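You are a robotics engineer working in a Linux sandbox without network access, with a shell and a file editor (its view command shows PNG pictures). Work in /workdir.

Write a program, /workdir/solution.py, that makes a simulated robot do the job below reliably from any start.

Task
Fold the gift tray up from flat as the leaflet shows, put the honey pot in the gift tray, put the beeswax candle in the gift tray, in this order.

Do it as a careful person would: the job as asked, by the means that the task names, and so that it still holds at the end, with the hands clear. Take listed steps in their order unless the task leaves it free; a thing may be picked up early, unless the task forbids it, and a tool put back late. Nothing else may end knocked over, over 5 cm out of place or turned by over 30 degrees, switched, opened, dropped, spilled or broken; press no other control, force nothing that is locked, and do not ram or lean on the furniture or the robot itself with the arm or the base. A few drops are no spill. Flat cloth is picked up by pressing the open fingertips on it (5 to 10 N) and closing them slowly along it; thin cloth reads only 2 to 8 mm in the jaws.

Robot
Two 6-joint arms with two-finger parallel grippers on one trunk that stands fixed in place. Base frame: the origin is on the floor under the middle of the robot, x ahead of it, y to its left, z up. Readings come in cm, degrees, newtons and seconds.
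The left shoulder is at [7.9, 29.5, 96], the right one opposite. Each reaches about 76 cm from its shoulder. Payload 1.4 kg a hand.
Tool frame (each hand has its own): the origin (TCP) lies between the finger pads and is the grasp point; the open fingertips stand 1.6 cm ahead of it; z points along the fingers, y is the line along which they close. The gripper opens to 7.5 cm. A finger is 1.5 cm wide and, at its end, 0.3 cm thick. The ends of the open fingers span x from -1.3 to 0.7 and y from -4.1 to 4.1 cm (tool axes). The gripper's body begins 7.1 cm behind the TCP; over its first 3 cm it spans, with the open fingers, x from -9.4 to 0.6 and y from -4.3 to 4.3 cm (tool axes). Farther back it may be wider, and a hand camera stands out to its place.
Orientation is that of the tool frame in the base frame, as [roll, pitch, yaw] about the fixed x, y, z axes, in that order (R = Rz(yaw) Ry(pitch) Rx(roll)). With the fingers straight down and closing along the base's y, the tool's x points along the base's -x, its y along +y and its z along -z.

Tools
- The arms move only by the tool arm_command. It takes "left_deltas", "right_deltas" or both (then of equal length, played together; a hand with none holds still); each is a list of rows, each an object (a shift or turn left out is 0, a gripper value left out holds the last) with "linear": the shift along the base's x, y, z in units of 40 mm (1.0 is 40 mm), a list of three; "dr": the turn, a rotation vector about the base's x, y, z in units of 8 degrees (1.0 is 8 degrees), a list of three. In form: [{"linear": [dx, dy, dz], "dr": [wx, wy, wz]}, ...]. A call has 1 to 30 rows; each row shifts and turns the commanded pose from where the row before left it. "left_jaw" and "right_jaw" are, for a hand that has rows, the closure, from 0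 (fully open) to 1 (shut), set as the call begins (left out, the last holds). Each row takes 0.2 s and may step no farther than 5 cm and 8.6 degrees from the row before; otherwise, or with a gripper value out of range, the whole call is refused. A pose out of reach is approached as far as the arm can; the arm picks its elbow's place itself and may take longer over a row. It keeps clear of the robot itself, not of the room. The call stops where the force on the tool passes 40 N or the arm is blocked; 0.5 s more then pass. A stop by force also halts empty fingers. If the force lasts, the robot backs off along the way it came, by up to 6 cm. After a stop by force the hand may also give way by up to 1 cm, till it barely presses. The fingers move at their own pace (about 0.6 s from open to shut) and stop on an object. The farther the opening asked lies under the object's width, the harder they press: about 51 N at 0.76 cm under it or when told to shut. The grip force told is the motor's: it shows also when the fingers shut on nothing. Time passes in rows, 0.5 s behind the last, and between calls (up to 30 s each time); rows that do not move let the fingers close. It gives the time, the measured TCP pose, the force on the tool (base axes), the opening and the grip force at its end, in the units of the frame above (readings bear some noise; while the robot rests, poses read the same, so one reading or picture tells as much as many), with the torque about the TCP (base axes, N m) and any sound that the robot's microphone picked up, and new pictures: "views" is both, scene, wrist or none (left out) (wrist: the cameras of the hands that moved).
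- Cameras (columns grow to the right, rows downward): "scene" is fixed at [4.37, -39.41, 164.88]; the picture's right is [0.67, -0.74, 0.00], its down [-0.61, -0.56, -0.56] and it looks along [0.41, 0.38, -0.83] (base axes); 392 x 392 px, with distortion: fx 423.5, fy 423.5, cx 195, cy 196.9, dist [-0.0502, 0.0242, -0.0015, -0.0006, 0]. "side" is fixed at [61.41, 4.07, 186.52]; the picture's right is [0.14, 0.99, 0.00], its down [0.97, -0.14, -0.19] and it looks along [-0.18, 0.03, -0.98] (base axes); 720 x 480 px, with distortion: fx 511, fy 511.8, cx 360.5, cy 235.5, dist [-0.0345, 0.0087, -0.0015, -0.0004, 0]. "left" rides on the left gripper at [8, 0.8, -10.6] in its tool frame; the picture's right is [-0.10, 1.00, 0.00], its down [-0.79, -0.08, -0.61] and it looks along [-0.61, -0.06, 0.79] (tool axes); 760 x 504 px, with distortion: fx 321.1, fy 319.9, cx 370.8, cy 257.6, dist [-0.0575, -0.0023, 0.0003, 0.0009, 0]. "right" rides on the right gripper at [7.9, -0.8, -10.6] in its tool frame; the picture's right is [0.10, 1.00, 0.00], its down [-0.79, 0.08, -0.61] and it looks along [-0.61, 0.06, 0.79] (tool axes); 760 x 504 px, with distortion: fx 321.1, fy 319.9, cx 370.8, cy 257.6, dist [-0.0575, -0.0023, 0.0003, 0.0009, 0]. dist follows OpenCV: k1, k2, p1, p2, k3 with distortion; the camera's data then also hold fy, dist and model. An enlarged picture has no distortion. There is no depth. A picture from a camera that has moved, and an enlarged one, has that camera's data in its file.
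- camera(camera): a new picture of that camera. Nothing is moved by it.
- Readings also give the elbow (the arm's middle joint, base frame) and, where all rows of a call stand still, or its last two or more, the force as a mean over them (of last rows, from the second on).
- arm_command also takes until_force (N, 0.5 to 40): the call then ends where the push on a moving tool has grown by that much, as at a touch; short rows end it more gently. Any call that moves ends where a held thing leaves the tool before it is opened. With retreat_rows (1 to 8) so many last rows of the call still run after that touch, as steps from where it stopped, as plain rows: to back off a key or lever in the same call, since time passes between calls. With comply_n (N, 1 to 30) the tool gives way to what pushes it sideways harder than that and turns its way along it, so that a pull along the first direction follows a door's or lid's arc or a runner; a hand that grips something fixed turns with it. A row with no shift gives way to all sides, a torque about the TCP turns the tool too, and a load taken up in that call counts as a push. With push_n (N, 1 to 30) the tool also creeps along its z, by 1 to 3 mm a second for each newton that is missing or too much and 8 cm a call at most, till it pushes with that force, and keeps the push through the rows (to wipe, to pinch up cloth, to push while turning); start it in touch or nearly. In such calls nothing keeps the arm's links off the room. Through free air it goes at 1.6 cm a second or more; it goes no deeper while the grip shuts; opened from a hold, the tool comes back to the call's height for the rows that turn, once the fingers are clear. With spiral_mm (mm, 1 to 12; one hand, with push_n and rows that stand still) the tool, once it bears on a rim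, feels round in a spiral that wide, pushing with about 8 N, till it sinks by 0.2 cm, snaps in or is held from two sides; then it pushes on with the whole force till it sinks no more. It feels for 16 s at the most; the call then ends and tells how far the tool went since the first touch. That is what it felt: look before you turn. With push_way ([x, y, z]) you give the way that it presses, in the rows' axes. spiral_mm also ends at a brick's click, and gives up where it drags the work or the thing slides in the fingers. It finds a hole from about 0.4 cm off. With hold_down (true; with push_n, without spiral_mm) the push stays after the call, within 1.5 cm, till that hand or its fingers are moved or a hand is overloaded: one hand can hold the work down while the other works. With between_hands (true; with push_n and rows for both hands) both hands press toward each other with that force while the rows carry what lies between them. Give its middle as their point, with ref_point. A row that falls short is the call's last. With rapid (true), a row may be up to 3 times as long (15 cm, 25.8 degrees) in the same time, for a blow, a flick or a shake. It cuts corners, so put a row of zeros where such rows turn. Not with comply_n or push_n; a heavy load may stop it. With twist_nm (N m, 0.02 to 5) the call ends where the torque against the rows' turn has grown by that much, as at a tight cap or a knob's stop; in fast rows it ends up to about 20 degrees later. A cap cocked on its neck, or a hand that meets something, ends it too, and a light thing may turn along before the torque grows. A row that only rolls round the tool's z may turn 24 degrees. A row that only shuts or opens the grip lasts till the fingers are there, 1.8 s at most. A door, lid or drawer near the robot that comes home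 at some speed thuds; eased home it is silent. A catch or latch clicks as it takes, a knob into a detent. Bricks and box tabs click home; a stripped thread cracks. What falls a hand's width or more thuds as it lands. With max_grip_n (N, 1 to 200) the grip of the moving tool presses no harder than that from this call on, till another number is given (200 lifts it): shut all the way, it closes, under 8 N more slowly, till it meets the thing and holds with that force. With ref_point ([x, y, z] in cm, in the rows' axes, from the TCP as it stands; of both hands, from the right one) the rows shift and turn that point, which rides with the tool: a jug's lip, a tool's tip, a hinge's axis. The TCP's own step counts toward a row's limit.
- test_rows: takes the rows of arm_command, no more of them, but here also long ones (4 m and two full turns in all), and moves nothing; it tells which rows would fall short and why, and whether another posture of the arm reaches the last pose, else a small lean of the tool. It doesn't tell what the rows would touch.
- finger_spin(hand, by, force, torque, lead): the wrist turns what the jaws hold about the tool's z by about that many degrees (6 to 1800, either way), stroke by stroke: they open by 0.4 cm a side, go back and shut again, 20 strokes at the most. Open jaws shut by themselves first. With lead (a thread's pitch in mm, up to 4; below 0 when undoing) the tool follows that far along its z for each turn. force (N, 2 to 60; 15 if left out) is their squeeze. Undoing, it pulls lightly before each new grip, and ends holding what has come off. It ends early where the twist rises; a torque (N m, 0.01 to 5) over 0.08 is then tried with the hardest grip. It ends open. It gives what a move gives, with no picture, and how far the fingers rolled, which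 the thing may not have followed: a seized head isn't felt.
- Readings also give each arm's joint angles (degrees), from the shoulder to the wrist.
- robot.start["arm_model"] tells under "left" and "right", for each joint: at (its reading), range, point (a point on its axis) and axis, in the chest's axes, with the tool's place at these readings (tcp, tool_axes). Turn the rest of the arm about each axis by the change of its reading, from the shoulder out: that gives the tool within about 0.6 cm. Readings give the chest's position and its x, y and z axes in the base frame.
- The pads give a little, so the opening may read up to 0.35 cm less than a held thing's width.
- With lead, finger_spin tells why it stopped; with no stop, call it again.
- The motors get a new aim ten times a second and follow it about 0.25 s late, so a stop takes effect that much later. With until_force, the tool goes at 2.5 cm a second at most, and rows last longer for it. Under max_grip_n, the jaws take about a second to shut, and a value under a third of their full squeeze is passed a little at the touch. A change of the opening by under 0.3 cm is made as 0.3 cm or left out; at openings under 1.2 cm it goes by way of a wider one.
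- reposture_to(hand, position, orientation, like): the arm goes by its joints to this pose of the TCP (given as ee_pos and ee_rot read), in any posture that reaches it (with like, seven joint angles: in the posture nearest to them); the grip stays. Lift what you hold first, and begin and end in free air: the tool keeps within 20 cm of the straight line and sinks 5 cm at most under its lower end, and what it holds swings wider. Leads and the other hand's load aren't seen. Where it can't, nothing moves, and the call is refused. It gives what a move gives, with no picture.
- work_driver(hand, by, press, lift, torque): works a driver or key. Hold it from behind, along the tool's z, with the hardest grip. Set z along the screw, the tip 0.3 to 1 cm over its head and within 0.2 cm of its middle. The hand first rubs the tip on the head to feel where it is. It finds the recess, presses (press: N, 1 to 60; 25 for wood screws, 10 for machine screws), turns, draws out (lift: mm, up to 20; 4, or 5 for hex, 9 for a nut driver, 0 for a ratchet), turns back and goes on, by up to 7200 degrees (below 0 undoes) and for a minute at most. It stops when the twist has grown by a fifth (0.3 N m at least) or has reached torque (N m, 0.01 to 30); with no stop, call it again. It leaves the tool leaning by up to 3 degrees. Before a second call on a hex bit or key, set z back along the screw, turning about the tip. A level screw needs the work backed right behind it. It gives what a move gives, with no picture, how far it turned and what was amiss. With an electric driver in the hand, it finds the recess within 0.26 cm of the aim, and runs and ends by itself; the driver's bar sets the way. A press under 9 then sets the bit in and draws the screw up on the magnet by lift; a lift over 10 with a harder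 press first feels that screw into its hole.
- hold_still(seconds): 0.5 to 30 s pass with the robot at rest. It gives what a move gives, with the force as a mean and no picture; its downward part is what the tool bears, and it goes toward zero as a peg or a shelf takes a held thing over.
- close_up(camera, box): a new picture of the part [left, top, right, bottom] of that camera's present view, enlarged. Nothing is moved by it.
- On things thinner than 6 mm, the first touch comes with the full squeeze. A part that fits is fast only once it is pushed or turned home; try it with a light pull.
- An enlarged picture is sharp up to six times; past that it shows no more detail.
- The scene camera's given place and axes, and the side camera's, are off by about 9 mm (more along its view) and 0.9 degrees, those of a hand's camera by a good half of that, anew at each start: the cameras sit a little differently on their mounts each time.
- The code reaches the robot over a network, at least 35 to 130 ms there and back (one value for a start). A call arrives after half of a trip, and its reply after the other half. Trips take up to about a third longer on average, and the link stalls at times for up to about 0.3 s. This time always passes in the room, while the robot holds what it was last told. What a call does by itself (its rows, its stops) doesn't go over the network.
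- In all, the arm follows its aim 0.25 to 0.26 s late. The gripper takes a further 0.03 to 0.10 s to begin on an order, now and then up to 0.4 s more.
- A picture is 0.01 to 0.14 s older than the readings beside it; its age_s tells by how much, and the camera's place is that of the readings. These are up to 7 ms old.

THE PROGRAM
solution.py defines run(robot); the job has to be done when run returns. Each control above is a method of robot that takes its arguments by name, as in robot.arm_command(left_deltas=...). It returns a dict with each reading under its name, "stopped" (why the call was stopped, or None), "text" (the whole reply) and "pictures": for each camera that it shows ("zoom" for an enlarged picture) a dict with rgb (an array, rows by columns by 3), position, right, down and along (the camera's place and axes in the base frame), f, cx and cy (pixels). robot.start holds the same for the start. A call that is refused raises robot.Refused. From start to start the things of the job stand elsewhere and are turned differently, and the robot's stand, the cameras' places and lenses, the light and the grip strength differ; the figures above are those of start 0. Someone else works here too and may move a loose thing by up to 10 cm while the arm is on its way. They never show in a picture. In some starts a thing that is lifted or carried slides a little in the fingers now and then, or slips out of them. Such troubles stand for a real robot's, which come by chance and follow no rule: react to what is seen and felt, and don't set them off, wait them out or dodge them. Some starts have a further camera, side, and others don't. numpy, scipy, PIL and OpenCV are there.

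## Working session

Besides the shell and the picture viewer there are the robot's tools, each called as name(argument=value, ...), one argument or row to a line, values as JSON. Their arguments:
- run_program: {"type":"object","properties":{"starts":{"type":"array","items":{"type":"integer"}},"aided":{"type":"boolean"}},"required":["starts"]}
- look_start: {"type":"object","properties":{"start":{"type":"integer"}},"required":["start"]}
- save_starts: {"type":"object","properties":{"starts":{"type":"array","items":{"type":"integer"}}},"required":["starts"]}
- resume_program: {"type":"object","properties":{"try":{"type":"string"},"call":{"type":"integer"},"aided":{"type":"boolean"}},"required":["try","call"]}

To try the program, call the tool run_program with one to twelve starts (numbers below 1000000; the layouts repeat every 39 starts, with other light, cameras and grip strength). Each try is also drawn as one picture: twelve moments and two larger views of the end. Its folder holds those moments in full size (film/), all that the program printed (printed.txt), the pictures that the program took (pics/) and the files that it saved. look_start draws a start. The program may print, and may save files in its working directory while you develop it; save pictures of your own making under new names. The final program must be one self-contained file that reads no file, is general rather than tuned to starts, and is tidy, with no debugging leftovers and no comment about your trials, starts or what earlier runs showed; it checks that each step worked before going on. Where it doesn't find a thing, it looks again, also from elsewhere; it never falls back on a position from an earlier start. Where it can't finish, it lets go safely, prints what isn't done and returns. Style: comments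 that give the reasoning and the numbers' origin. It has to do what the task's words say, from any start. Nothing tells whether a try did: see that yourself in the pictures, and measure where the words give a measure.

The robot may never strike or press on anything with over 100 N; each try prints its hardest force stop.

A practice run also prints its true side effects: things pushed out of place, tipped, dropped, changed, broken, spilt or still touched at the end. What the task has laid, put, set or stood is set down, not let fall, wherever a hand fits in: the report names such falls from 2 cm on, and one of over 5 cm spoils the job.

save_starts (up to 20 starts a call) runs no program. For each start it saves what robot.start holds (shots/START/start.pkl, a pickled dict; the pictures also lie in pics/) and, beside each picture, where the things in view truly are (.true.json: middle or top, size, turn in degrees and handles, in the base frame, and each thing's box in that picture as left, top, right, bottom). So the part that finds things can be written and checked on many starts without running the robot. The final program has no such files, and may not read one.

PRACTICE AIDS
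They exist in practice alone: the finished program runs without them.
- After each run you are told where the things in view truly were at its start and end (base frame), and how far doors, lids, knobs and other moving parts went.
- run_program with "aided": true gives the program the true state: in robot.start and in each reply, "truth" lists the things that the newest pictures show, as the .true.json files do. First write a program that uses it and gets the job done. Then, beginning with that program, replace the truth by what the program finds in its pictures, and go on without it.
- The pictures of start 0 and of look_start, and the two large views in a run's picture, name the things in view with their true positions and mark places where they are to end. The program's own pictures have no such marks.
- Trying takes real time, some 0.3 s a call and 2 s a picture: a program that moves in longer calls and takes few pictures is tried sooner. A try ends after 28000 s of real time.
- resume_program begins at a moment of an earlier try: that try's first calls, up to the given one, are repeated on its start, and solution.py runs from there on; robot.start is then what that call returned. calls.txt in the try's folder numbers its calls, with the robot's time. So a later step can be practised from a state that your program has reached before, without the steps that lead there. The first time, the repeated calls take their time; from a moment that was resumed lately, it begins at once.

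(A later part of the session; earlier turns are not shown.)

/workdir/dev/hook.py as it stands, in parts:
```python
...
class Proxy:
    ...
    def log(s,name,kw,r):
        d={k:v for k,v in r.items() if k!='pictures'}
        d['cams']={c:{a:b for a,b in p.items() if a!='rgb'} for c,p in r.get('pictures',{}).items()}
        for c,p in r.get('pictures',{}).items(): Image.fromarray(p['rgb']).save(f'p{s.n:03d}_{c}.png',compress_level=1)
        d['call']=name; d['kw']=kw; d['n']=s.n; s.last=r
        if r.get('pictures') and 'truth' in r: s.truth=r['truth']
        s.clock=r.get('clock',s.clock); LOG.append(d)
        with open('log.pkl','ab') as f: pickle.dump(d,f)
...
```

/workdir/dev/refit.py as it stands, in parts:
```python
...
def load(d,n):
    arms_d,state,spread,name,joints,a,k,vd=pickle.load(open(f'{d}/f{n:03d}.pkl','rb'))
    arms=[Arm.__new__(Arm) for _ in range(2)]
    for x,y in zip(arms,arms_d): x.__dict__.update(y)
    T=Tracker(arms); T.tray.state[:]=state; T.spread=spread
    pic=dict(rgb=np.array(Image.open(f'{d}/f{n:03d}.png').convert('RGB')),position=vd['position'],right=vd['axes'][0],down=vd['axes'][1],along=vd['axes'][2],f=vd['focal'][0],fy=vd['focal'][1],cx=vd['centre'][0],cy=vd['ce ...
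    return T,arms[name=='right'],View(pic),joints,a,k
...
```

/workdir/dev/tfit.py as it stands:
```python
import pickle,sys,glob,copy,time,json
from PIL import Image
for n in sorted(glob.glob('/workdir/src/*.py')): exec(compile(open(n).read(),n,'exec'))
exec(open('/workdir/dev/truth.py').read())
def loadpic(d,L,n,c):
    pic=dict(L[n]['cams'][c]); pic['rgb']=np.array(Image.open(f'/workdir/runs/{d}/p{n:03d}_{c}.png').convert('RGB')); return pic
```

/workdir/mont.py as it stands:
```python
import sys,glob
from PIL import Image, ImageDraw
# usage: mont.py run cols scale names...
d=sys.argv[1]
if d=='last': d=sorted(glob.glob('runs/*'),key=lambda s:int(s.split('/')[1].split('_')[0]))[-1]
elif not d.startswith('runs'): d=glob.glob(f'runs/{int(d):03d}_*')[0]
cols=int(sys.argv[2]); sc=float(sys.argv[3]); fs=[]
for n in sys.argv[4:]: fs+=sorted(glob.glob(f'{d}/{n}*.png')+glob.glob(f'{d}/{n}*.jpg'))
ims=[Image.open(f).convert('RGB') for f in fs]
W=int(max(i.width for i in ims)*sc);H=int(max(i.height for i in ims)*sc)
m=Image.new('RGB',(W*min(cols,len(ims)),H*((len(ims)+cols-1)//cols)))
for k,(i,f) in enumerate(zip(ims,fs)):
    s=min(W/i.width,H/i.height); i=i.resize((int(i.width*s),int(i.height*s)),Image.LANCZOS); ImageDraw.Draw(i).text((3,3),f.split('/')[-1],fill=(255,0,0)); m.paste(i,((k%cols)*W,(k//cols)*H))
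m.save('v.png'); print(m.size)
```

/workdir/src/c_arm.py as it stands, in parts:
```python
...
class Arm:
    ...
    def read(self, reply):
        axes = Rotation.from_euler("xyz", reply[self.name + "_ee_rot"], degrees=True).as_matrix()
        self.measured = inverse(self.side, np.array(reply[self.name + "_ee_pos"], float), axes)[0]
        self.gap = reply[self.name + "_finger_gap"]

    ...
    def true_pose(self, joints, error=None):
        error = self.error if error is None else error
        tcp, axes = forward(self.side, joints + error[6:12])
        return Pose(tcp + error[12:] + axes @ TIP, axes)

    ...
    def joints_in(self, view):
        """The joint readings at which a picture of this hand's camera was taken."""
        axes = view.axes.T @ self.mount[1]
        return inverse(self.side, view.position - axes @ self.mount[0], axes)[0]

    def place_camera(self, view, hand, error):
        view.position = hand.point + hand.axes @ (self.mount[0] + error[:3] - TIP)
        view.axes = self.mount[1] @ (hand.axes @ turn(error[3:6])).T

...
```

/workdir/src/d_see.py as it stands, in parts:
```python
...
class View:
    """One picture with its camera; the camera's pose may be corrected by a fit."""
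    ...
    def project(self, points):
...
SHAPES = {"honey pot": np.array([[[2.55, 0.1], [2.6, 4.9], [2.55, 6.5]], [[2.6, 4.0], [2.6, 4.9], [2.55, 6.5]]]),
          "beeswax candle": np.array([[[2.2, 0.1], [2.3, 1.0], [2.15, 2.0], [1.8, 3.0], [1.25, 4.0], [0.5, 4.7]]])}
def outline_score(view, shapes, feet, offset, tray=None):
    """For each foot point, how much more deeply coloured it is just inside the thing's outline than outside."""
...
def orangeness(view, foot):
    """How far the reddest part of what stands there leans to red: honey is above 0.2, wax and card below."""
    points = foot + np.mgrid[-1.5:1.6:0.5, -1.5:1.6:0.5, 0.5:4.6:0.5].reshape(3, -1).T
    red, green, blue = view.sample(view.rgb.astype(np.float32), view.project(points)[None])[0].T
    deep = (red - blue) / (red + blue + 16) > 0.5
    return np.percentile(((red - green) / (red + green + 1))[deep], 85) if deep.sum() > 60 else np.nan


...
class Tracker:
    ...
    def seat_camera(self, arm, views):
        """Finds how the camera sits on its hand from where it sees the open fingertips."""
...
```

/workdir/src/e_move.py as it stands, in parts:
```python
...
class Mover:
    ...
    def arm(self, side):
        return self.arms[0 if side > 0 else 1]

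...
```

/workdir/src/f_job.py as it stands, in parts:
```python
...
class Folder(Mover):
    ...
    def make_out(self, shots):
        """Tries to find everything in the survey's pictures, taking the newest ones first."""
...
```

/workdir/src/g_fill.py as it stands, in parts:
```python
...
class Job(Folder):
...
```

```bash
cd /workdir && sed -n '/=== step 5 /,/=== step 6 /p' runs/049_start16/out.txt | cut -c1-200; sed -n '/=== step 4 /,/=== step 5 /p' runs/049_start2/out.txt | cut -c1-200 | awk '!/test/ || n++<3';  sed -n '/=== step 8 /,/=== step 9 /p' runs/049_start2/out.txt | cut -c1-200 | awk '!/test/ || n++<3'
```

```text
=== step 5 call 70 t94
>>> slide []
   choose slide the blank 192 best 3.6 took 3.6 [] l cam135 tilt28 way-45 r cam-134 tilt14 way180
72 t100 slide:1154 l 38.7,9.8,4.6 off -0.5,0.3,-0.5 1° gap 0.0
72 t100 slide:1154 r 25.7,-11.4,4.5 off -0.3,-0.2,-0.1 1° gap 0.0
74 fit35 l ok 147/181 m2 (29.7,-1.2,0.0) y16.8 W0/1 E1/1/1/0 O0/0/0/1/-1/-1
74 fit36 r ok 125/157 m3 (29.6,-1.1,0.0) y16.7 W0/1 E1/3/1/0 O0/0/0/1/-1/-1
75 t102 press:851 l 38.7,9.8,1.4 off -0.2,0.1,-0.1 1° gap 0.0
75 t102 press:851 r 25.7,-11.4,1.3 off -0.2,-0.1,0.1 1° gap 0.0
76 t104 press:854 l 38.7,9.8,0.6 off -0.5,0.3,0.1 1° gap 0.0 F [ 0.  0. -4.]
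76 t104 press:854 r 25.7,-11.4,0.5 off 0.0,0.0,-0.2 1° gap 0.0 F [ 0.  0. -4.]
78 t106 slide:1171 l 39.8,7.9,0.6 off -1.5,2.1,0.1 5° gap 0.0 F [ 0.  0. -4.]
78 t106 slide:1171 r 21.2,-8.7,0.5 off 1.6,-0.4,-0.2 4° gap 0.0 F [ 0.  0. -4.]
80 fit37 l ok 113/135 m2 (29.4,-1.1,-0.0) y16.1 E1/3/1/0 O0/0/0/1/-1/-1 | T (28.8,-0.8,0.0) y17.0 E0/1/0/0
80 fit38 r ok 95/112 m1 (29.4,-0.9,-0.0) y16.1 W1/1 E1/2/1/0 O0/0/0/1/-1/-1
81 t108 slide:1175 l 38.2,12.0,6.7 off -0.0,0.0,-0.2 0° gap 0.0
81 t108 slide:1175 r 22.8,-11.1,6.3 off -0.1,-0.0,-0.1 0° gap 0.0
82 t112 review:1112 l 30.0,13.2,20.6 off 0.1,0.1,-0.1 1° gap 0.0
82 t112 review:1112 r 30.0,-15.1,20.6 off -0.1,-0.0,-0.1 0° gap 0.0
84 fit39 l ok 173/193 m1 (29.6,-1.1,-0.0) y16.7 W-1/0 E1/2/1/1 O0/0/0/1/-1/-1 | T (28.8,-0.8,0.1) y17.0 E0/1/0/0
84 fit40 r ok 172/190 m2 (29.7,-1.1,0.0) y16.6 E0/2/1/0 O0/0/1/1/-1/-1
   notice h [45.3 39.8] T[43.7, 39.5, 77.2] b [ 42.5 -23.3] T[41.6, -22.6, 76.7] 0.0s
<<< (29.7,-1.1,0.0) y16.6 E0/2/1/0 O0/0/1/1/-1/-1 | T (28.8,-0.8,0.1) y17.0 E0/1/0/0 edge 18.8
=== step 6 call 84 t112
=== step 4 call 72 t78
>>> slide []
   choose slide the blank 256 best 3.5 took 3.5 [] l cam131 tilt28 way180 r cam-180 tilt14 way180
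74 t84 slide:1154 l 21.4,8.9,4.7 off -0.4,0.3,-0.0 1° gap 0.0
74 t84 slide:1154 r 38.8,-8.4,4.5 off -0.1,0.3,-0.0 1° gap 0.0
76 fit37 l ok 107/184 m6 (27.9,0.1,0.0) y0.1 W0/1 E1/2/1/2 O-1/1/1/2/-1/-1
76 fit38 r ok 96/114 m3 (27.8,0.1,0.0) y0.0 W0/1 E1/2/1/2 O0/0/0/2/-1/-1
77 t85 press:851 l 21.4,8.9,1.5 off -0.3,0.1,0.0 1° gap 0.0
77 t85 press:851 r 38.8,-8.4,1.3 off -0.1,0.3,0.2 1° gap 0.0
78 t87 press:854 l 21.4,8.9,0.7 off 0.1,-0.1,0.0 1° gap 0.0 F [ 0.  0. -4.]
78 t87 press:854 r 38.8,-8.4,0.5 off 0.2,0.2,-0.1 1° gap 0.0 F [ 0.  0. -4.]
80 t89 slide:1171 l 19.7,8.8,0.7 off 1.6,-0.2,0.1 3° gap 0.0 F [ 0.  0. -4.]
80 t89 slide:1171 r 37.2,-8.5,0.5 off 1.6,0.5,-0.1 4° gap 0.0 F [ 0.  0. -4.]
82 fit39 l ok 104/160 m1 (27.6,-0.1,0.0) y-0.1 W0/1 E1/2/1/2 O0/0/0/2/-1/-1 | T (28.4,-0.4,0.0) y-1.0 E1/0/0/1
82 fit40 r ok 78/88 m1 (27.6,0.1,0.0) y0.3 W0/1 E1/2/1/2 O0/0/0/2/-1/-1
84 t91 slide:1171 l 18.4,8.8,0.7 off 2.5,-0.3,0.0 5° gap 0.0 F [ 0.  0. -4.]
84 t91 slide:1171 r 35.7,-8.7,0.5 off 3.0,0.7,-0.1 7° gap 0.0 F [ 0.  0. -4.]
86 fit41 l ok 104/164 m1 (27.4,-0.2,0.0) y0.0 W0/1 E1/2/1/2 O0/0/0/2/-1/-1
86 fit42 r ok 78/88 m1 (27.4,0.1,0.0) y0.4 W0/1 E1/2/0/2 O0/0/0/2/-1/-1
88 t94 slide:1171 l 17.2,8.8,0.7 off 3.0,-0.5,0.0 6° gap 0.0 F [ 0.  0. -4.]
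88 t94 slide:1171 r 34.4,-8.8,0.5 off 3.3,0.9,-0.1 7° gap 0.0 F [ 0.  0. -4.]
90 fit43 l ok 104/167 m0 (27.4,-0.2,0.0) y-0.1 W0/1 E1/2/1/2 O0/0/0/2/-1/-1
90 fit44 r ok 79/89 m1 (27.4,0.1,0.0) y0.3 W0/1 E1/2/0/2 O0/0/0/2/-1/-1
92 t96 slide:1171 l 16.0,8.7,0.7 off 3.2,-0.7,0.0 7° gap 0.0 F [ 0.  0. -4.]
92 t96 slide:1171 r 33.1,-8.9,0.5 off 3.5,0.9,-0.1 8° gap 0.0 F [ 0.  0. -4.]
94 fit45 l ok 106/162 m1 (27.3,-0.2,0.0) y-0.1 W0/1 E1/2/0/2 O0/0/0/2/-1/-1
94 fit46 r ok 74/85 m1 (27.3,0.1,0.0) y0.3 W0/1 E1/2/0/2 O0/0/0/2/-1/-1
96 t98 slide:1175 l 19.2,10.1,6.7 off -0.1,0.1,-0.0 0° gap 0.0
96 t98 slide:1175 r 36.6,-10.0,6.4 off -0.2,-0.2,-0.2 1° gap 0.0
97 t102 review:1112 l 30.0,14.2,20.6 off 0.1,0.1,-0.1 1° gap 0.0
97 t102 review:1112 r 30.0,-14.0,20.6 off -0.0,-0.2,-0.2 0° gap 0.0
99 fit47 l ok 159/177 m1 (27.8,0.0,0.0) y-0.1 W-1/1 E1/2/0/2 O0/0/0/2/-1/-1 | T (28.5,-0.4,0.1) y-1.0 E1/0/0/1
99 fit48 r ok 147/166 m1 (27.9,0.0,0.0) y-0.1 W0/1 E0/2/0/2 O0/0/0/2/-1/-1
   notice h [44.4 45.4] T[45.4, 44.2, 77.2] b [ 41.  -25.1] T[41.1, -25.5, 76.7] 0.0s
<<< (27.9,0.0,0.0) y-0.1 W0/1 E0/2/0/2 O0/0/0/2/-1/-1 | T (28.5,-0.4,0.1) y-1.0 E1/0/0/1 edge 17.2
=== step 5 call 99 t102
=== step 8 call 168 t167
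>>> first_wall []
   test right ha (row 5: the arm would meet the robot's body; short by 9.6 cm and 0.0 degrees; another post
   test right ha (row 5: the arm would meet the robot's body; short by 9.4 cm and 0.0 degrees; another post
   test right ha (row 5: the arm would meet the robot's body; short by 9.4 cm and 0.0 degrees; another post
FAILED no posture was found to seesaw the blank first_wall:1273 choose:1776 choose:956
196 t173 review:1112 l 30.0,14.2,20.6 off -0.1,0.1,-0.1 0° gap 0.0
196 t173 review:1112 r 30.0,-14.1,20.6 off -0.0,-0.0,-0.0 0° gap 0.0
198 fit79 l ok 158/176 m0 (27.7,0.0,0.0) y-0.2 W0/1 E1/2/1/2 O0/0/1/2/-1/-1
198 fit80 r ok 147/165 m1 (27.6,0.1,-0.0) y-0.2 E0/2/0/2 O0/0/1/2/-1/-1
   notice h [44.2 45.5] T[45.4, 44.2, 77.2] b [ 40.8 -25. ] T[41.1, -25.5, 76.7] 0.0s
<<< (27.6,0.1,-0.0) y-0.2 E0/2/0/2 O0/0/1/2/-1/-1 | T (28.5,-0.4,0.1) y-1.0 E1/0/0/1 edge 17.2
=== step 9 call 198 t173
```

```bash
cd /workdir && python3 mont.py 049_start2 2 0.8 p099 p100 2>/dev/null || python3 - <<'E'
import glob
from PIL import Image
fs=['runs/049_start2/o047.jpg','runs/049_start2/o048.jpg','runs/049_start16/o039.jpg','runs/049_start16/o040.jpg']
ims=[Image.open(f).convert('RGB').resize((608,403)) for f in fs]
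m=Image.new('RGB',(1216,806))
for k,i in enumerate(ims): m.paste(i,((k%2)*608,(k//2)*403))
m.save('v.png')
E
python3 -c "
import numpy as np; L=np.load('layouts.npy'); print(np.sort(L[:,1]).round(1)); print([(int(r[0]),round(r[1],1)) for r in L if r[1]<21])"
```

```text
[13.5 16.5 17.2 17.2 17.8 19.2 19.2 21.  22.  22.  22.2 22.5 22.8 22.8
 23.2 23.5 23.5 23.8 23.8 24.8 27.2 27.2 27.8 28.  28.  28.2 28.2 28.2
 28.5 28.5 28.8 29.  32.2 32.5 33.  33.2 33.5 33.5 34. ]
[(2, np.float64(13.5)), (5, np.float64(19.2)), (16, np.float64(17.8)), (19, np.float64(17.2)), (23, np.float64(16.5)), (25, np.float64(17.2)), (26, np.float64(19.2))]
```

View /workdir/v.png

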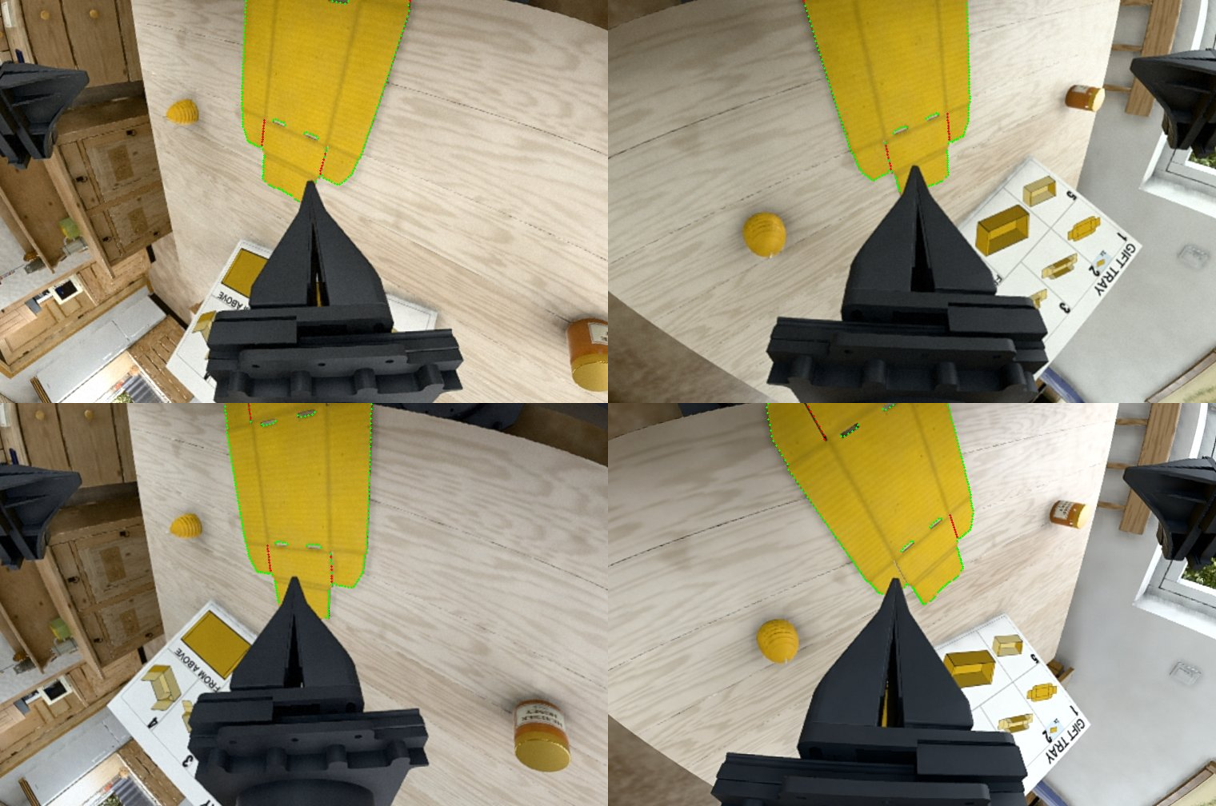

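```bash
cd /workdir && grep -o "edge [0-9.]*" runs/049_start2/out.txt | tr '\n' ' '; echo; grep -o "edge [0-9.]*" runs/049_start16/out.txt | tr '\n' ' '; ls runs/049_start2/film | head -20; python3 - <<'E'
import glob
from PIL import Image
fs=['runs/049_start2/p007_left.png','runs/049_start2/p008_right.png']
fs=sorted(glob.glob('runs/049_start2/p00[6-9]*.png'))[:2]+['runs/049_start2/o041.jpg',sorted(glob.glob('runs/049_start2/film/*'))[-3]]
ims=[Image.open(f).convert('RGB') for f in fs]; print(fs,[i.size for i in ims])
m=Image.new('RGB',(1216,806))
for k,i in enumerate(ims):
    s=min(608/i.width,403/i.height); m.paste(i.resize((int(i.width*s),int(i.height*s))),((k%2)*608,(k//2)*403))
m.save('v.png')
E
```

```text
edge 17.2 edge 17.2 edge 17.2 edge 17.2 edge 17.2 edge 17.2 edge 17.2 edge 17.2 edge 17.2 edge 17.2 edge 17.2 edge 17.2 edge 17.2 edge 17.2 
edge 18.7 edge 18.7 edge 18.7 edge 18.7 edge 18.9 edge 18.8 edge 18.8 edge 18.8 edge 18.8 edge 18.8 edge 18.8 edge 18.7 edge 18.8 00_0s.png
01_17s.png
02_30s.png
03_48s.png
04_62s.png
05_84s.png
06_94s.png
07_115s.png
08_131s.png
09_154s.png
10_173s.png
11_200s.png
['runs/049_start2/p007_left.png', 'runs/049_start2/p008_right.png', 'runs/049_start2/o041.jpg', 'runs/049_start2/film/09_154s.png'] [(760, 504), (760, 504), (760, 504), (640, 400)]
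```

View /workdir/v.png

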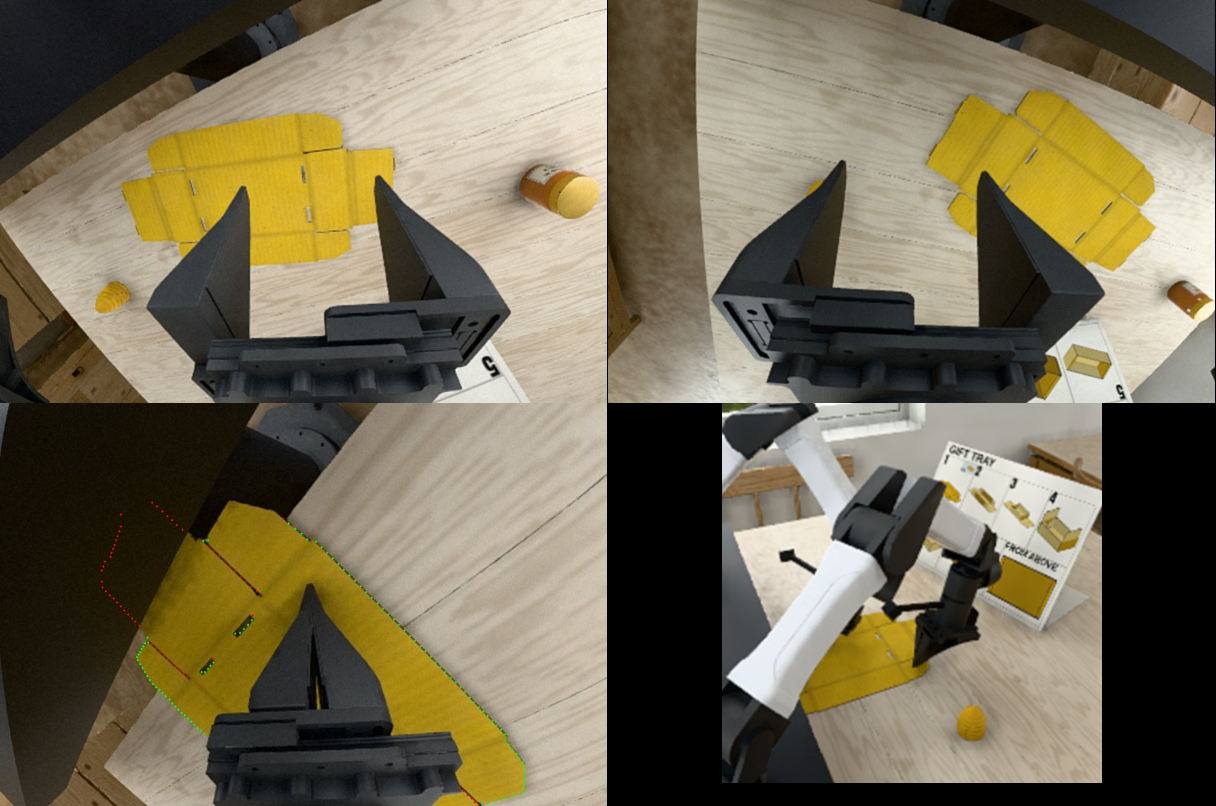

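```bash
cd /workdir && ls -d runs/*_start{2,16,19,23,25,5,26}; for d in runs/0[2-4]*_start{19,23,16,26}; do echo "## $d"; grep -E "^<<<|FAILED|choose sees|GAVE" $d/out.txt 2>/dev/null | cut -c1-170 | head -6; done; cat dev/probe.py | head -40; cat runs/*_start23/printed.txt | tail -30 | cut -c1-200; grep "test " runs/049_start2/out.txt | head -25 | cut -c1-100 | sort | uniq -c
```

```text
runs/009_start16
runs/009_start26
runs/017_start5
runs/018_start2
runs/019_start23
runs/020_start19
runs/020_start2
runs/021_start2
runs/049_start16
runs/049_start2
runs/049_start5
## runs/020_start19
## runs/0[2-4]*_start23
## runs/049_start16
<<< (40.4,3.1,0.0) y81.4 E1/0/1/0 O0/1/1/0/0/0 | T (39.2,3.5,0.0) y82.0 edge 18.7
<<< (36.5,1.0,0.0) y63.9 W0/1 E1/0/1/-1 O0/0/0/1/-1/-1 | T (35.5,1.5,0.1) y64.0 edge 18.7
<<< (33.6,0.3,0.0) y46.8 W0/1 E1/0/1/0 O1/0/0/1/-1/0 | T (32.7,0.8,0.1) y47.0 O0/0/0/0/1/0 edge 18.7
<<< (33.2,-0.7,-0.0) y37.8 E1/2/1/0 O1/0/0/0/0/0 | T (32.3,-0.3,0.1) y38.0 E0/1/0/0 O0/0/0/0/1/0 edge 18.7
<<< (29.7,-1.2,0.0) y16.8 W0/1 E1/1/1/0 O0/0/0/1/-1/-1 | T (28.8,-0.8,0.1) y18.0 E0/1/0/0 edge 18.9
<<< (29.7,-1.1,0.0) y16.6 E0/2/1/0 O0/0/1/1/-1/-1 | T (28.8,-0.8,0.1) y17.0 E0/1/0/0 edge 18.8
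## runs/0[2-4]*_start26
import pickle
def run(robot):
    for k in range(8):
        r=robot.arm_command(left_deltas=[{'linear':[0,-0.15,0]}],views='wrist' if k%3==0 else None) if k%3==0 else robot.arm_command(left_deltas=[{'linear':[0,-0.15,0]}])
        print(r['left_ee_pos'],r['left_ee_rot'],r['left_force'],r['stopped'])
      2    test right ha (row 4: the arm would meet the robot's body; short by 9.2 cm and 0.0 degrees; anoth
      2    test right ha (row 4: the arm would meet the robot's body; short by 9.3 cm and 0.0 degrees; anoth
      2    test right ha (row 4: the arm would meet the robot's body; short by 9.4 cm and 0.0 degrees; anoth
      4    test right ha (row 4: the arm would meet the robot's body; short by 9.5 cm and 0.0 degrees; anoth
      2    test right ha (row 4: the arm would meet the robot's body; short by 9.5 cm and 1.0 degrees; anoth
      2    test right ha (row 4: the arm would meet the robot's body; short by 9.6 cm and 0.0 degrees; anoth
      3    test right ha (row 5: the arm would meet the robot's body; short by 9.1 cm and 0.0 degrees; anoth
      2    test right ha (row 5: the arm would meet the robot's body; short by 9.2 cm and 1.0 degrees; anoth
      4    test right ha (row 5: the arm would meet the robot's body; short by 9.4 cm and 0.0 degrees; anoth
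      1    test right ha (row 5: the arm would meet the robot's body; short by 9.5 cm and 0.0 degrees; anoth
      1    test right ha (row 5: the arm would meet the robot's body; short by 9.6 cm and 0.0 degrees; anothls: cannot access 'runs/*_start25': No such file or directory
```

```bash
cd /workdir && cat runs/019_start23/printed.txt | cut -c1-220 | head -40; ls runs/019_start23 | head; for f in dev/e1[0-3].py dev/x*.py; do grep -l test_rows $f; done; for d in 018_start2 020_start19 020_start2 021_start2; do echo "## $d"; tail -4 runs/$d/printed.txt | cut -c1-200; tail -12 runs/$d/out.txt 2>/dev/null | cut -c1-160; done
```

```text
calls.txt
film
film.png
log.pkl
out.txt
p000_left.png
p000_right.png
p000_scene.png
p000_side.png
pics
dev/e13.py
## 018_start2
8 -112 20  27g(6)  22g(6)  22g(6)  24g(6)  20g(6)
8 -112 35  26g(9)  21g(6)  21g(6)  23g(6)  19g(9)
8 -112 50  25g(14)  21g(10)  20g(7)  22g(6)  17g(7)
8 -135 20  26g(6)  21g(6)  20g(6)  16g(6)  19g(6)
8 -135 35  24g(6)  20g(6)  18g(6)  19g(6)  18g(6)
8 -135 50  22g(6)  18g(6)  17g(6)  17g(6)  14g(6)
8 -157 20  25g(6)  20g(6)  19g(6)  15g(6)  19g(6)
8 -157 35  22g(6)  19g(6)  17g(6)  14g(6)  17g(6)
8 -157 50  19g(6)  17g(6)  16g(6)  12g(6)  16g(6)
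8 180 20  25g(6)  20g(6)  19g(6)  15g(6)  19g(6)
8 180 35  22g(6)  18g(6)  17g(6)  13g(6)  17g(6)
8 180 50  29g(6)  27g(6)  26g(6)  27g(6)  29g(6)
## 020_start19
FAILED in step 0 the left hand cannot reach
  File "solution.py", line 779, in travel
    self.move({arm: r[:-2] + r[-2:-1] * (count - len(r) + 1) + r[-1:] for arm, r in routes.items()},
    ~~~~~~~~~^^^^^^^^^^^^^^^^^^^^^^^^^^^^^^^^^^^^^^^^^^^^^^^^^^^^^^^^^^^^^^^^^^^^^^^^^^^^^^^^^^^^^^^
              pace=3.5, gaps=gaps, rest=1)
              ^^^^^^^^^^^^^^^^^^^^^^^^^^^^
  File "solution.py", line 1020, in move
    try: return move0(self,paths,*a,**k)
                ~~~~~^^^^^^^^^^^^^^^^^^^
  File "solution.py", line 735, in move
    raise Failed(f"the {arm.name} hand cannot reach")
<run_path>.Failed: the left hand cannot reach

## 020_start2
FAILED in step 0 the left hand cannot reach
  File "solution.py", line 779, in travel
    self.move({arm: r[:-2] + r[-2:-1] * (count - len(r) + 1) + r[-1:] for arm, r in routes.items()},
    ~~~~~~~~~^^^^^^^^^^^^^^^^^^^^^^^^^^^^^^^^^^^^^^^^^^^^^^^^^^^^^^^^^^^^^^^^^^^^^^^^^^^^^^^^^^^^^^^
              pace=3.5, gaps=gaps, rest=1)
              ^^^^^^^^^^^^^^^^^^^^^^^^^^^^
  File "solution.py", line 1020, in move
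    try: return move0(self,paths,*a,**k)
                ~~~~~^^^^^^^^^^^^^^^^^^^
  File "solution.py", line 735, in move
    raise Failed(f"the {arm.name} hand cannot reach")
<run_path>.Failed: the left hand cannot reach

## 021_start2
FAILED in step 1 the blank could not be brought to the table's edge
73 t86 slide:940 l aim [26.5  17.5   7.31] off [-0.07 -0.43  0.28] [-1.1  0.1 -0.6] gap 0.0
73 t86 slide:940 r aim [32.5   0.5   7.29] off [-0.22  0.07 -0.31] [-0.2  0.6 -0.2] gap 0.0
75 fit39 l ok  139/155 m1 (27.8,9.1,0.0) l0,-0 y10.3 W0/0 E0/0/0/0 O0/0/0/0/-0/-0 | T (29.2,8.8,0.1) l0,0 y11.0 W-0/-0 E0/1/1/0 O0/-0/-0/-0/0/-0
75 fit40 r ok  114/125 m2 (27.8,9.1,0.0) l0,-0 y10.4 W0/0 E0/0/0/0 O0/0/0/0/-0/-0 | T (29.2,8.8,0.1) l0,0 y11.0 W-0/-0 E0/1/1/0 O0/-0/-0/-0/0/-0
Traceback (most recent call last):
  File "solution.py", line 1054, in run
    checkpoint(job,k); step()
                       ~~~~^^
  File "solution.py", line 952, in bring_to_edge
    raise Failed("the blank could not be brought to the table's edge")
<run_path>.Failed: the blank could not be brought to the table's edge
```

```bash
cd /workdir && cat dev/e13.py | cut -c1-200; head -c 1500 runs/019_start23/out.txt; echo; wc -l runs/018_start2/printed.txt; head -40 runs/018_start2/printed.txt
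```

```text
def run(robot):
    import re
    b=Bot(robot); h='left'
    p0=np.array([36,12,92.]); b.call('reposture_to',hand='right',position=[30,-40,98],orientation=[180,0,180])
    b.call('reposture_to',hand=h,position=p0.tolist(),orientation=[180,0,180]); first=0
    for y in (0,8,16,24):
      for taz in (-145,-165,175):
        for tilt in (30,40,48):
            line=[]
            for cam in (150,165,180,195,210):
                R=ori(cam,tilt,taz); xs=np.arange(24,5,-1.); ps=[np.array([x,y,73.6])-R@TIP for x in xs]
                ms=np.array([ik(h,p,R)[1] for p in ps]); ok=ms>3
                if not ok[3:].any(): line.append('   -   '); continue
                k0=int(np.argmax(ok)); k1=k0+int(np.argmin(np.r_[ok[k0:],False]))
                b.cmd[h]=(p0,DOWN); rows=b.rows(h,[(ps[k0]+[0,0,8],R)],50,50); n0=len(rows)
                rows+=b.rows(h,[(p,R) for p in ps[k0:k1]],50,50)
                t=robot.test_rows(**{h+'_deltas':rows})['text']; m=re.search(r'rows? (\d+)',t) if 'short' in t else None
                if m and first<0: print(t[:400],file=OUT); first+=1
                line.append(f'{xs[k1-1]:3.0f}ik  ' if not m else f'{xs[k0]-(int(m.group(1))-n0-2):3.0f}g({xs[k1-1]:.0f})')
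            print(y,taz,tilt,*line,file=OUT,flush=True)
0 -145 30  18g(6)  16g(6)  15g(6)  16g(6)  17g(6)
0 -145 40  17g(6)  17g(6)  14g(6)  14g(6)  16g(6)
0 -145 48  16g(6)  16g(6)  13g(6)  12g(6)  14g(6)
0 -165 30  17g(6)  16g(6)  14g(6)  15g(6)  17g(6)
0 -165 40  16g(6)  15g(6)  13g(6)  14g(6)  16g(6)
0 -165 48  15g(6)  14g(6)  12g(6)  12g(6)  15g(6)
0 175 30  17g(6)  15g(6)  14g(6)  15g(6)  17g(6)
0 175 40  26g(6)  26g(6)  26g(6)  14g(6)  16g(6)
0 175 48  21g(6)  22g(6)  23g(6)  23g(6)  24g(6)
8 -145 30  18g(6)  16g(6)  15g(6)  16g(6)  17g(6)
8 -145 40  17g(6)  17g(6)  14g(6)  14g(6)  16g(6)
8 -145 48  16g(6)  16g(6)  13g(6)  12g(6)  14g(6)
8 -165 30  17g(6)  16g(6)  14g(6)  15g(6)  17g(6)
8 -165 40  16g(6)  15g(6)  13g(6)  14g(6)  16g(6)
8 -165 48  15g(6)  14g(6)  12g(6)  12g(6)  15g(6)
8 175 30  17g(6)  15g(6)  14g(6)  15g(6)  17g(6)
8 175 40  16g(6)  14g(6)  12g(6)  14g(6)  16g(6)
8 175 48  26g(6)  26g(6)  26g(6)  13g(6)  15g(6)
16 -145 30  18g(6)  16g(6)  15g(6)  16g(6)  17g(6)
16 -145 40  17g(6)  17g(6)  14g(6)  14g(6)  16g(6)
16 -145 48  16g(6)  16g(6)  13g(6)  12g(6)  14g(6)
16 -165 30  17g(6)  16g(6)  14g(6)  15g(6)  17g(6)
16 -165 40  16g(6)  15g(6)  13g(6)  14g(6)  16g(6)
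16 -165 48  15g(6)  14g(6)  12g(6)  12g(6)  15g(6)
16 175 30  17g(6)  15g(6)  14g(6)  15g(6)  17g(6)
16 175 40  16g(6)  14g(6)  12g(6)  14g(6)  16g(6)
16 175 48  15g(6)  13g(6)  11g(6)  13g(6)  15g(6)
24 -145 30  18g(6)  16g(6)  15g(6)  16g(6)  17g(6)
24 -145 40  17g(6)  17g(6)  14g(6)  14g(6)  16g(6)
24 -145 48  16g(6)  16g(6)  13g(6)  12g(6)  14g(
0 runs/018_start2/printed.txt
```

```bash
cd /workdir && cat dev/t3.py | head -30; cat > dev/resurvey.py <<'E'
# replays the survey of a run from its log
exec(open('/workdir/dev/tfit.py').read())
def many(f):
    with open(f,'rb') as h:
        while True:
            try: yield pickle.load(h)
            except EOFError: return
def shots_of(d,upto=24):
    L={r['n']:r for r in many(f'/workdir/runs/{d}/log.pkl')}
    start=dict(L[0]); start['pictures']={c:loadpic(d,L,0,c) for c in L[0]['cams']}
    class R: pass
    R.start=start; j=Job(R)
    shots=[(a,v,a.joints_in(v)) for a in j.arms for v in [View(start['pictures'][a.name])]]
    for n in range(1,upto):
        if n in L and L[n]['call']=='camera':
            c=L[n]['kw']['camera']; a=j.arm(1 if c=='left' else -1); v=View(loadpic(d,L,n,c)); shots.append((a,v,a.joints_in(v)))
    return j,shots,start
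if __name__=='__main__':
    j,shots,start=shots_of(sys.argv[1],int(sys.argv[2]))
    for a,v,q in shots: a.place_camera(v,a.true_pose(q),a.error)
    for a in j.arms: j.tracker.seat_camera(a,[v for o,v,_ in shots[:8] if o is a])
    print(len(shots),j.make_out(shots),j.edge,j.things)
    for t in start['truth']:
        if t['name'] in SHAPES:
            foot=np.array([*t['centre'][:2],74.])
            feet=foot+np.mgrid[-2.5:2.6:0.5,-2.5:2.6:0.5,0:1].reshape(3,-1).T
            for k,(a,v,q) in enumerate(shots):
                s=outline_score(v,SHAPES[t['name']],feet,0.8,j.tray); print(t['name'],k,a.name,'%.2f'%s.max(),feet[s.argmax()][:2],'hue %.2f'%orangeness(v,feet[s.argmax()]),v.project(foot).round())
E
python3 dev/resurvey.py 049_start5 19
```

```text
import sys; __n=__name__; __name__='x'; exec(open('/workdir/dev/refit.py').read())
rows=[]; seen=set()
for d in sorted(glob.glob('/workdir/runs/0[2-9]*')):
    if not os.path.exists(d+'/out.txt'): continue
    ck=sorted(glob.glob(d+'/state*.pkl'),key=lambda f:int(f.split('state')[-1][:-4]))
    if not ck: continue
    things=pickle.load(open(ck[0],'rb'))[1]['rest']['things'] or pickle.load(open(ck[min(1,len(ck)-1)],'rb'))[1]['rest']['things']
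    if not things: continue
    for f in sorted(glob.glob(d+'/f???.pkl')):
        n=int(f[-7:-4]); T,arm,view,joints,a,k=load(d,n)
        key=hash(view.rgb.tobytes())
        if key in seen or n<9 and 'state0' in ck[0]: continue
        seen.add(key)
        if not T.fit(arm,view,joints,*a,**k): continue
        for name,foot in things.items():
            px=view.project(foot+3*UP); 
            if not(20<px[0]<740 and 20<px[1]<484): continue
            feet=np.mgrid[foot[0]-13:foot[0]+13,foot[1]-13:foot[1]+13,74:75].reshape(3,-1).T
            sc=outline_score(view,SHAPES[name],feet,0.8,T.tray); b=sc.argmax()
            near = feet[b] + np.mgrid[-1.5:1.55:0.1, -1.5:1.55:0.1, 0:1].reshape(3, -1).T
            fine=outline_score(view,SHAPES[name],near,0.25,T.tray); p=near[fine.argmax()]
            el=angle_of(length((foot-view.position)[:2]),view.position[2]-77)
            rows.append((name[0]=='h',el,length(foot-view.position),sc[b],fine.max(),*(p-foot)[:2],orangeness(view,p),int(d.split('/')[-1][:3]),n))
np.save('/tmp/t3.npy',rows); R=np.array(rows)
for h in (1,0):
    for lo,hi in((0,20),(20,27),(27,35),(35,45),(45,90)):
        r=R[(R[:,0]==h)&(R[:,1]>=lo)&(R[:,1]<hi)]; g=r[r[:,3]>0.35]
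        if len(g): print(h,lo,hi,len(r),len(g),'score',np.percentile(g[:,3],[0,20,50]),'fine',np.percentile(g[:,4],[0,20,50]),'err',np.percentile(np.hypot(g[:,5],g[:,6]),[50,80,95,100]),'hue',np.nanpercentile(g[:,7],[0,10,50,100]))
12 False 16.799999999999958 {'beeswax candle': array([ 39.1, -23.7,  74. ])}
honey pot 0 left 0.28 [38.8 35.5] hue 0.25 [281. 269.]
honey pot 1 right 0.54 [37.8 33. ] hue nan [652. 269.]
honey pot 2 left 0.99 [39.3 35. ] hue 0.14 [422.  47.]
honey pot 3 right 0.10 [38.8 35.5] hue nan [427. 403.]
honey pot 4 left 0.38 [38.8 35. ] hue 0.25 [569. 242.]
honey pot 5 right 0.52 [37.8 33.5] hue 0.27 [649. 358.]
honey pot 6 left 0.70 [39.3 35.5] hue 0.23 [443. 173.]
honey pot 7 right 0.22 [38.8 34.5] hue nan [750. 220.]
honey pot 8 left 0.85 [39.3 36. ] hue 0.14 [354. 195.]
honey pot 9 right 0.00 [37.3 33. ] hue nan [1104.   26.]
honey pot 10 left 0.09 [37.3 33. ] hue nan [472. 260.]
honey pot 11 right 0.00 [37.3 33. ] hue nan [978. -83.]
beeswax candle 0 left 0.00 [ 37.4 -25.7] hue nan [-32. 271.]
beeswax candle 1 right 0.99 [ 39.4 -23.2] hue 0.13 [215. 222.]
beeswax candle 2 left 0.32 [ 38.9 -23.7] hue 0.14 [309. 380.]
beeswax candle 3 right 1.00 [ 38.9 -23.7] hue 0.13 [357. 155.]
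beeswax candle 4 left 1.00 [ 38.9 -24.7] hue 0.13 [132. 343.]
beeswax candle 5 right 0.57 [ 38.4 -22.7] hue 0.13 [278. 258.]
beeswax candle 6 left 0.93 [ 39.9 -22.7] hue 0.14 [ 34. 201.]
beeswax candle 7 right 1.00 [ 39.4 -24.2] hue 0.13 [390. 176.]
beeswax candle 8 left 0.00 [ 37.4 -25.7] hue nan [-185.   84.]
beeswax candle 9 right 1.00 [ 38.4 -23.7] hue 0.13 [499. 160.]
beeswax candle 10 left 0.04 [ 37.9 -22.2] hue nan [-14.  30.]
beeswax candle 11 right 1.00 [ 38.9 -23.2] hue 0.13 [350. 215.]
```

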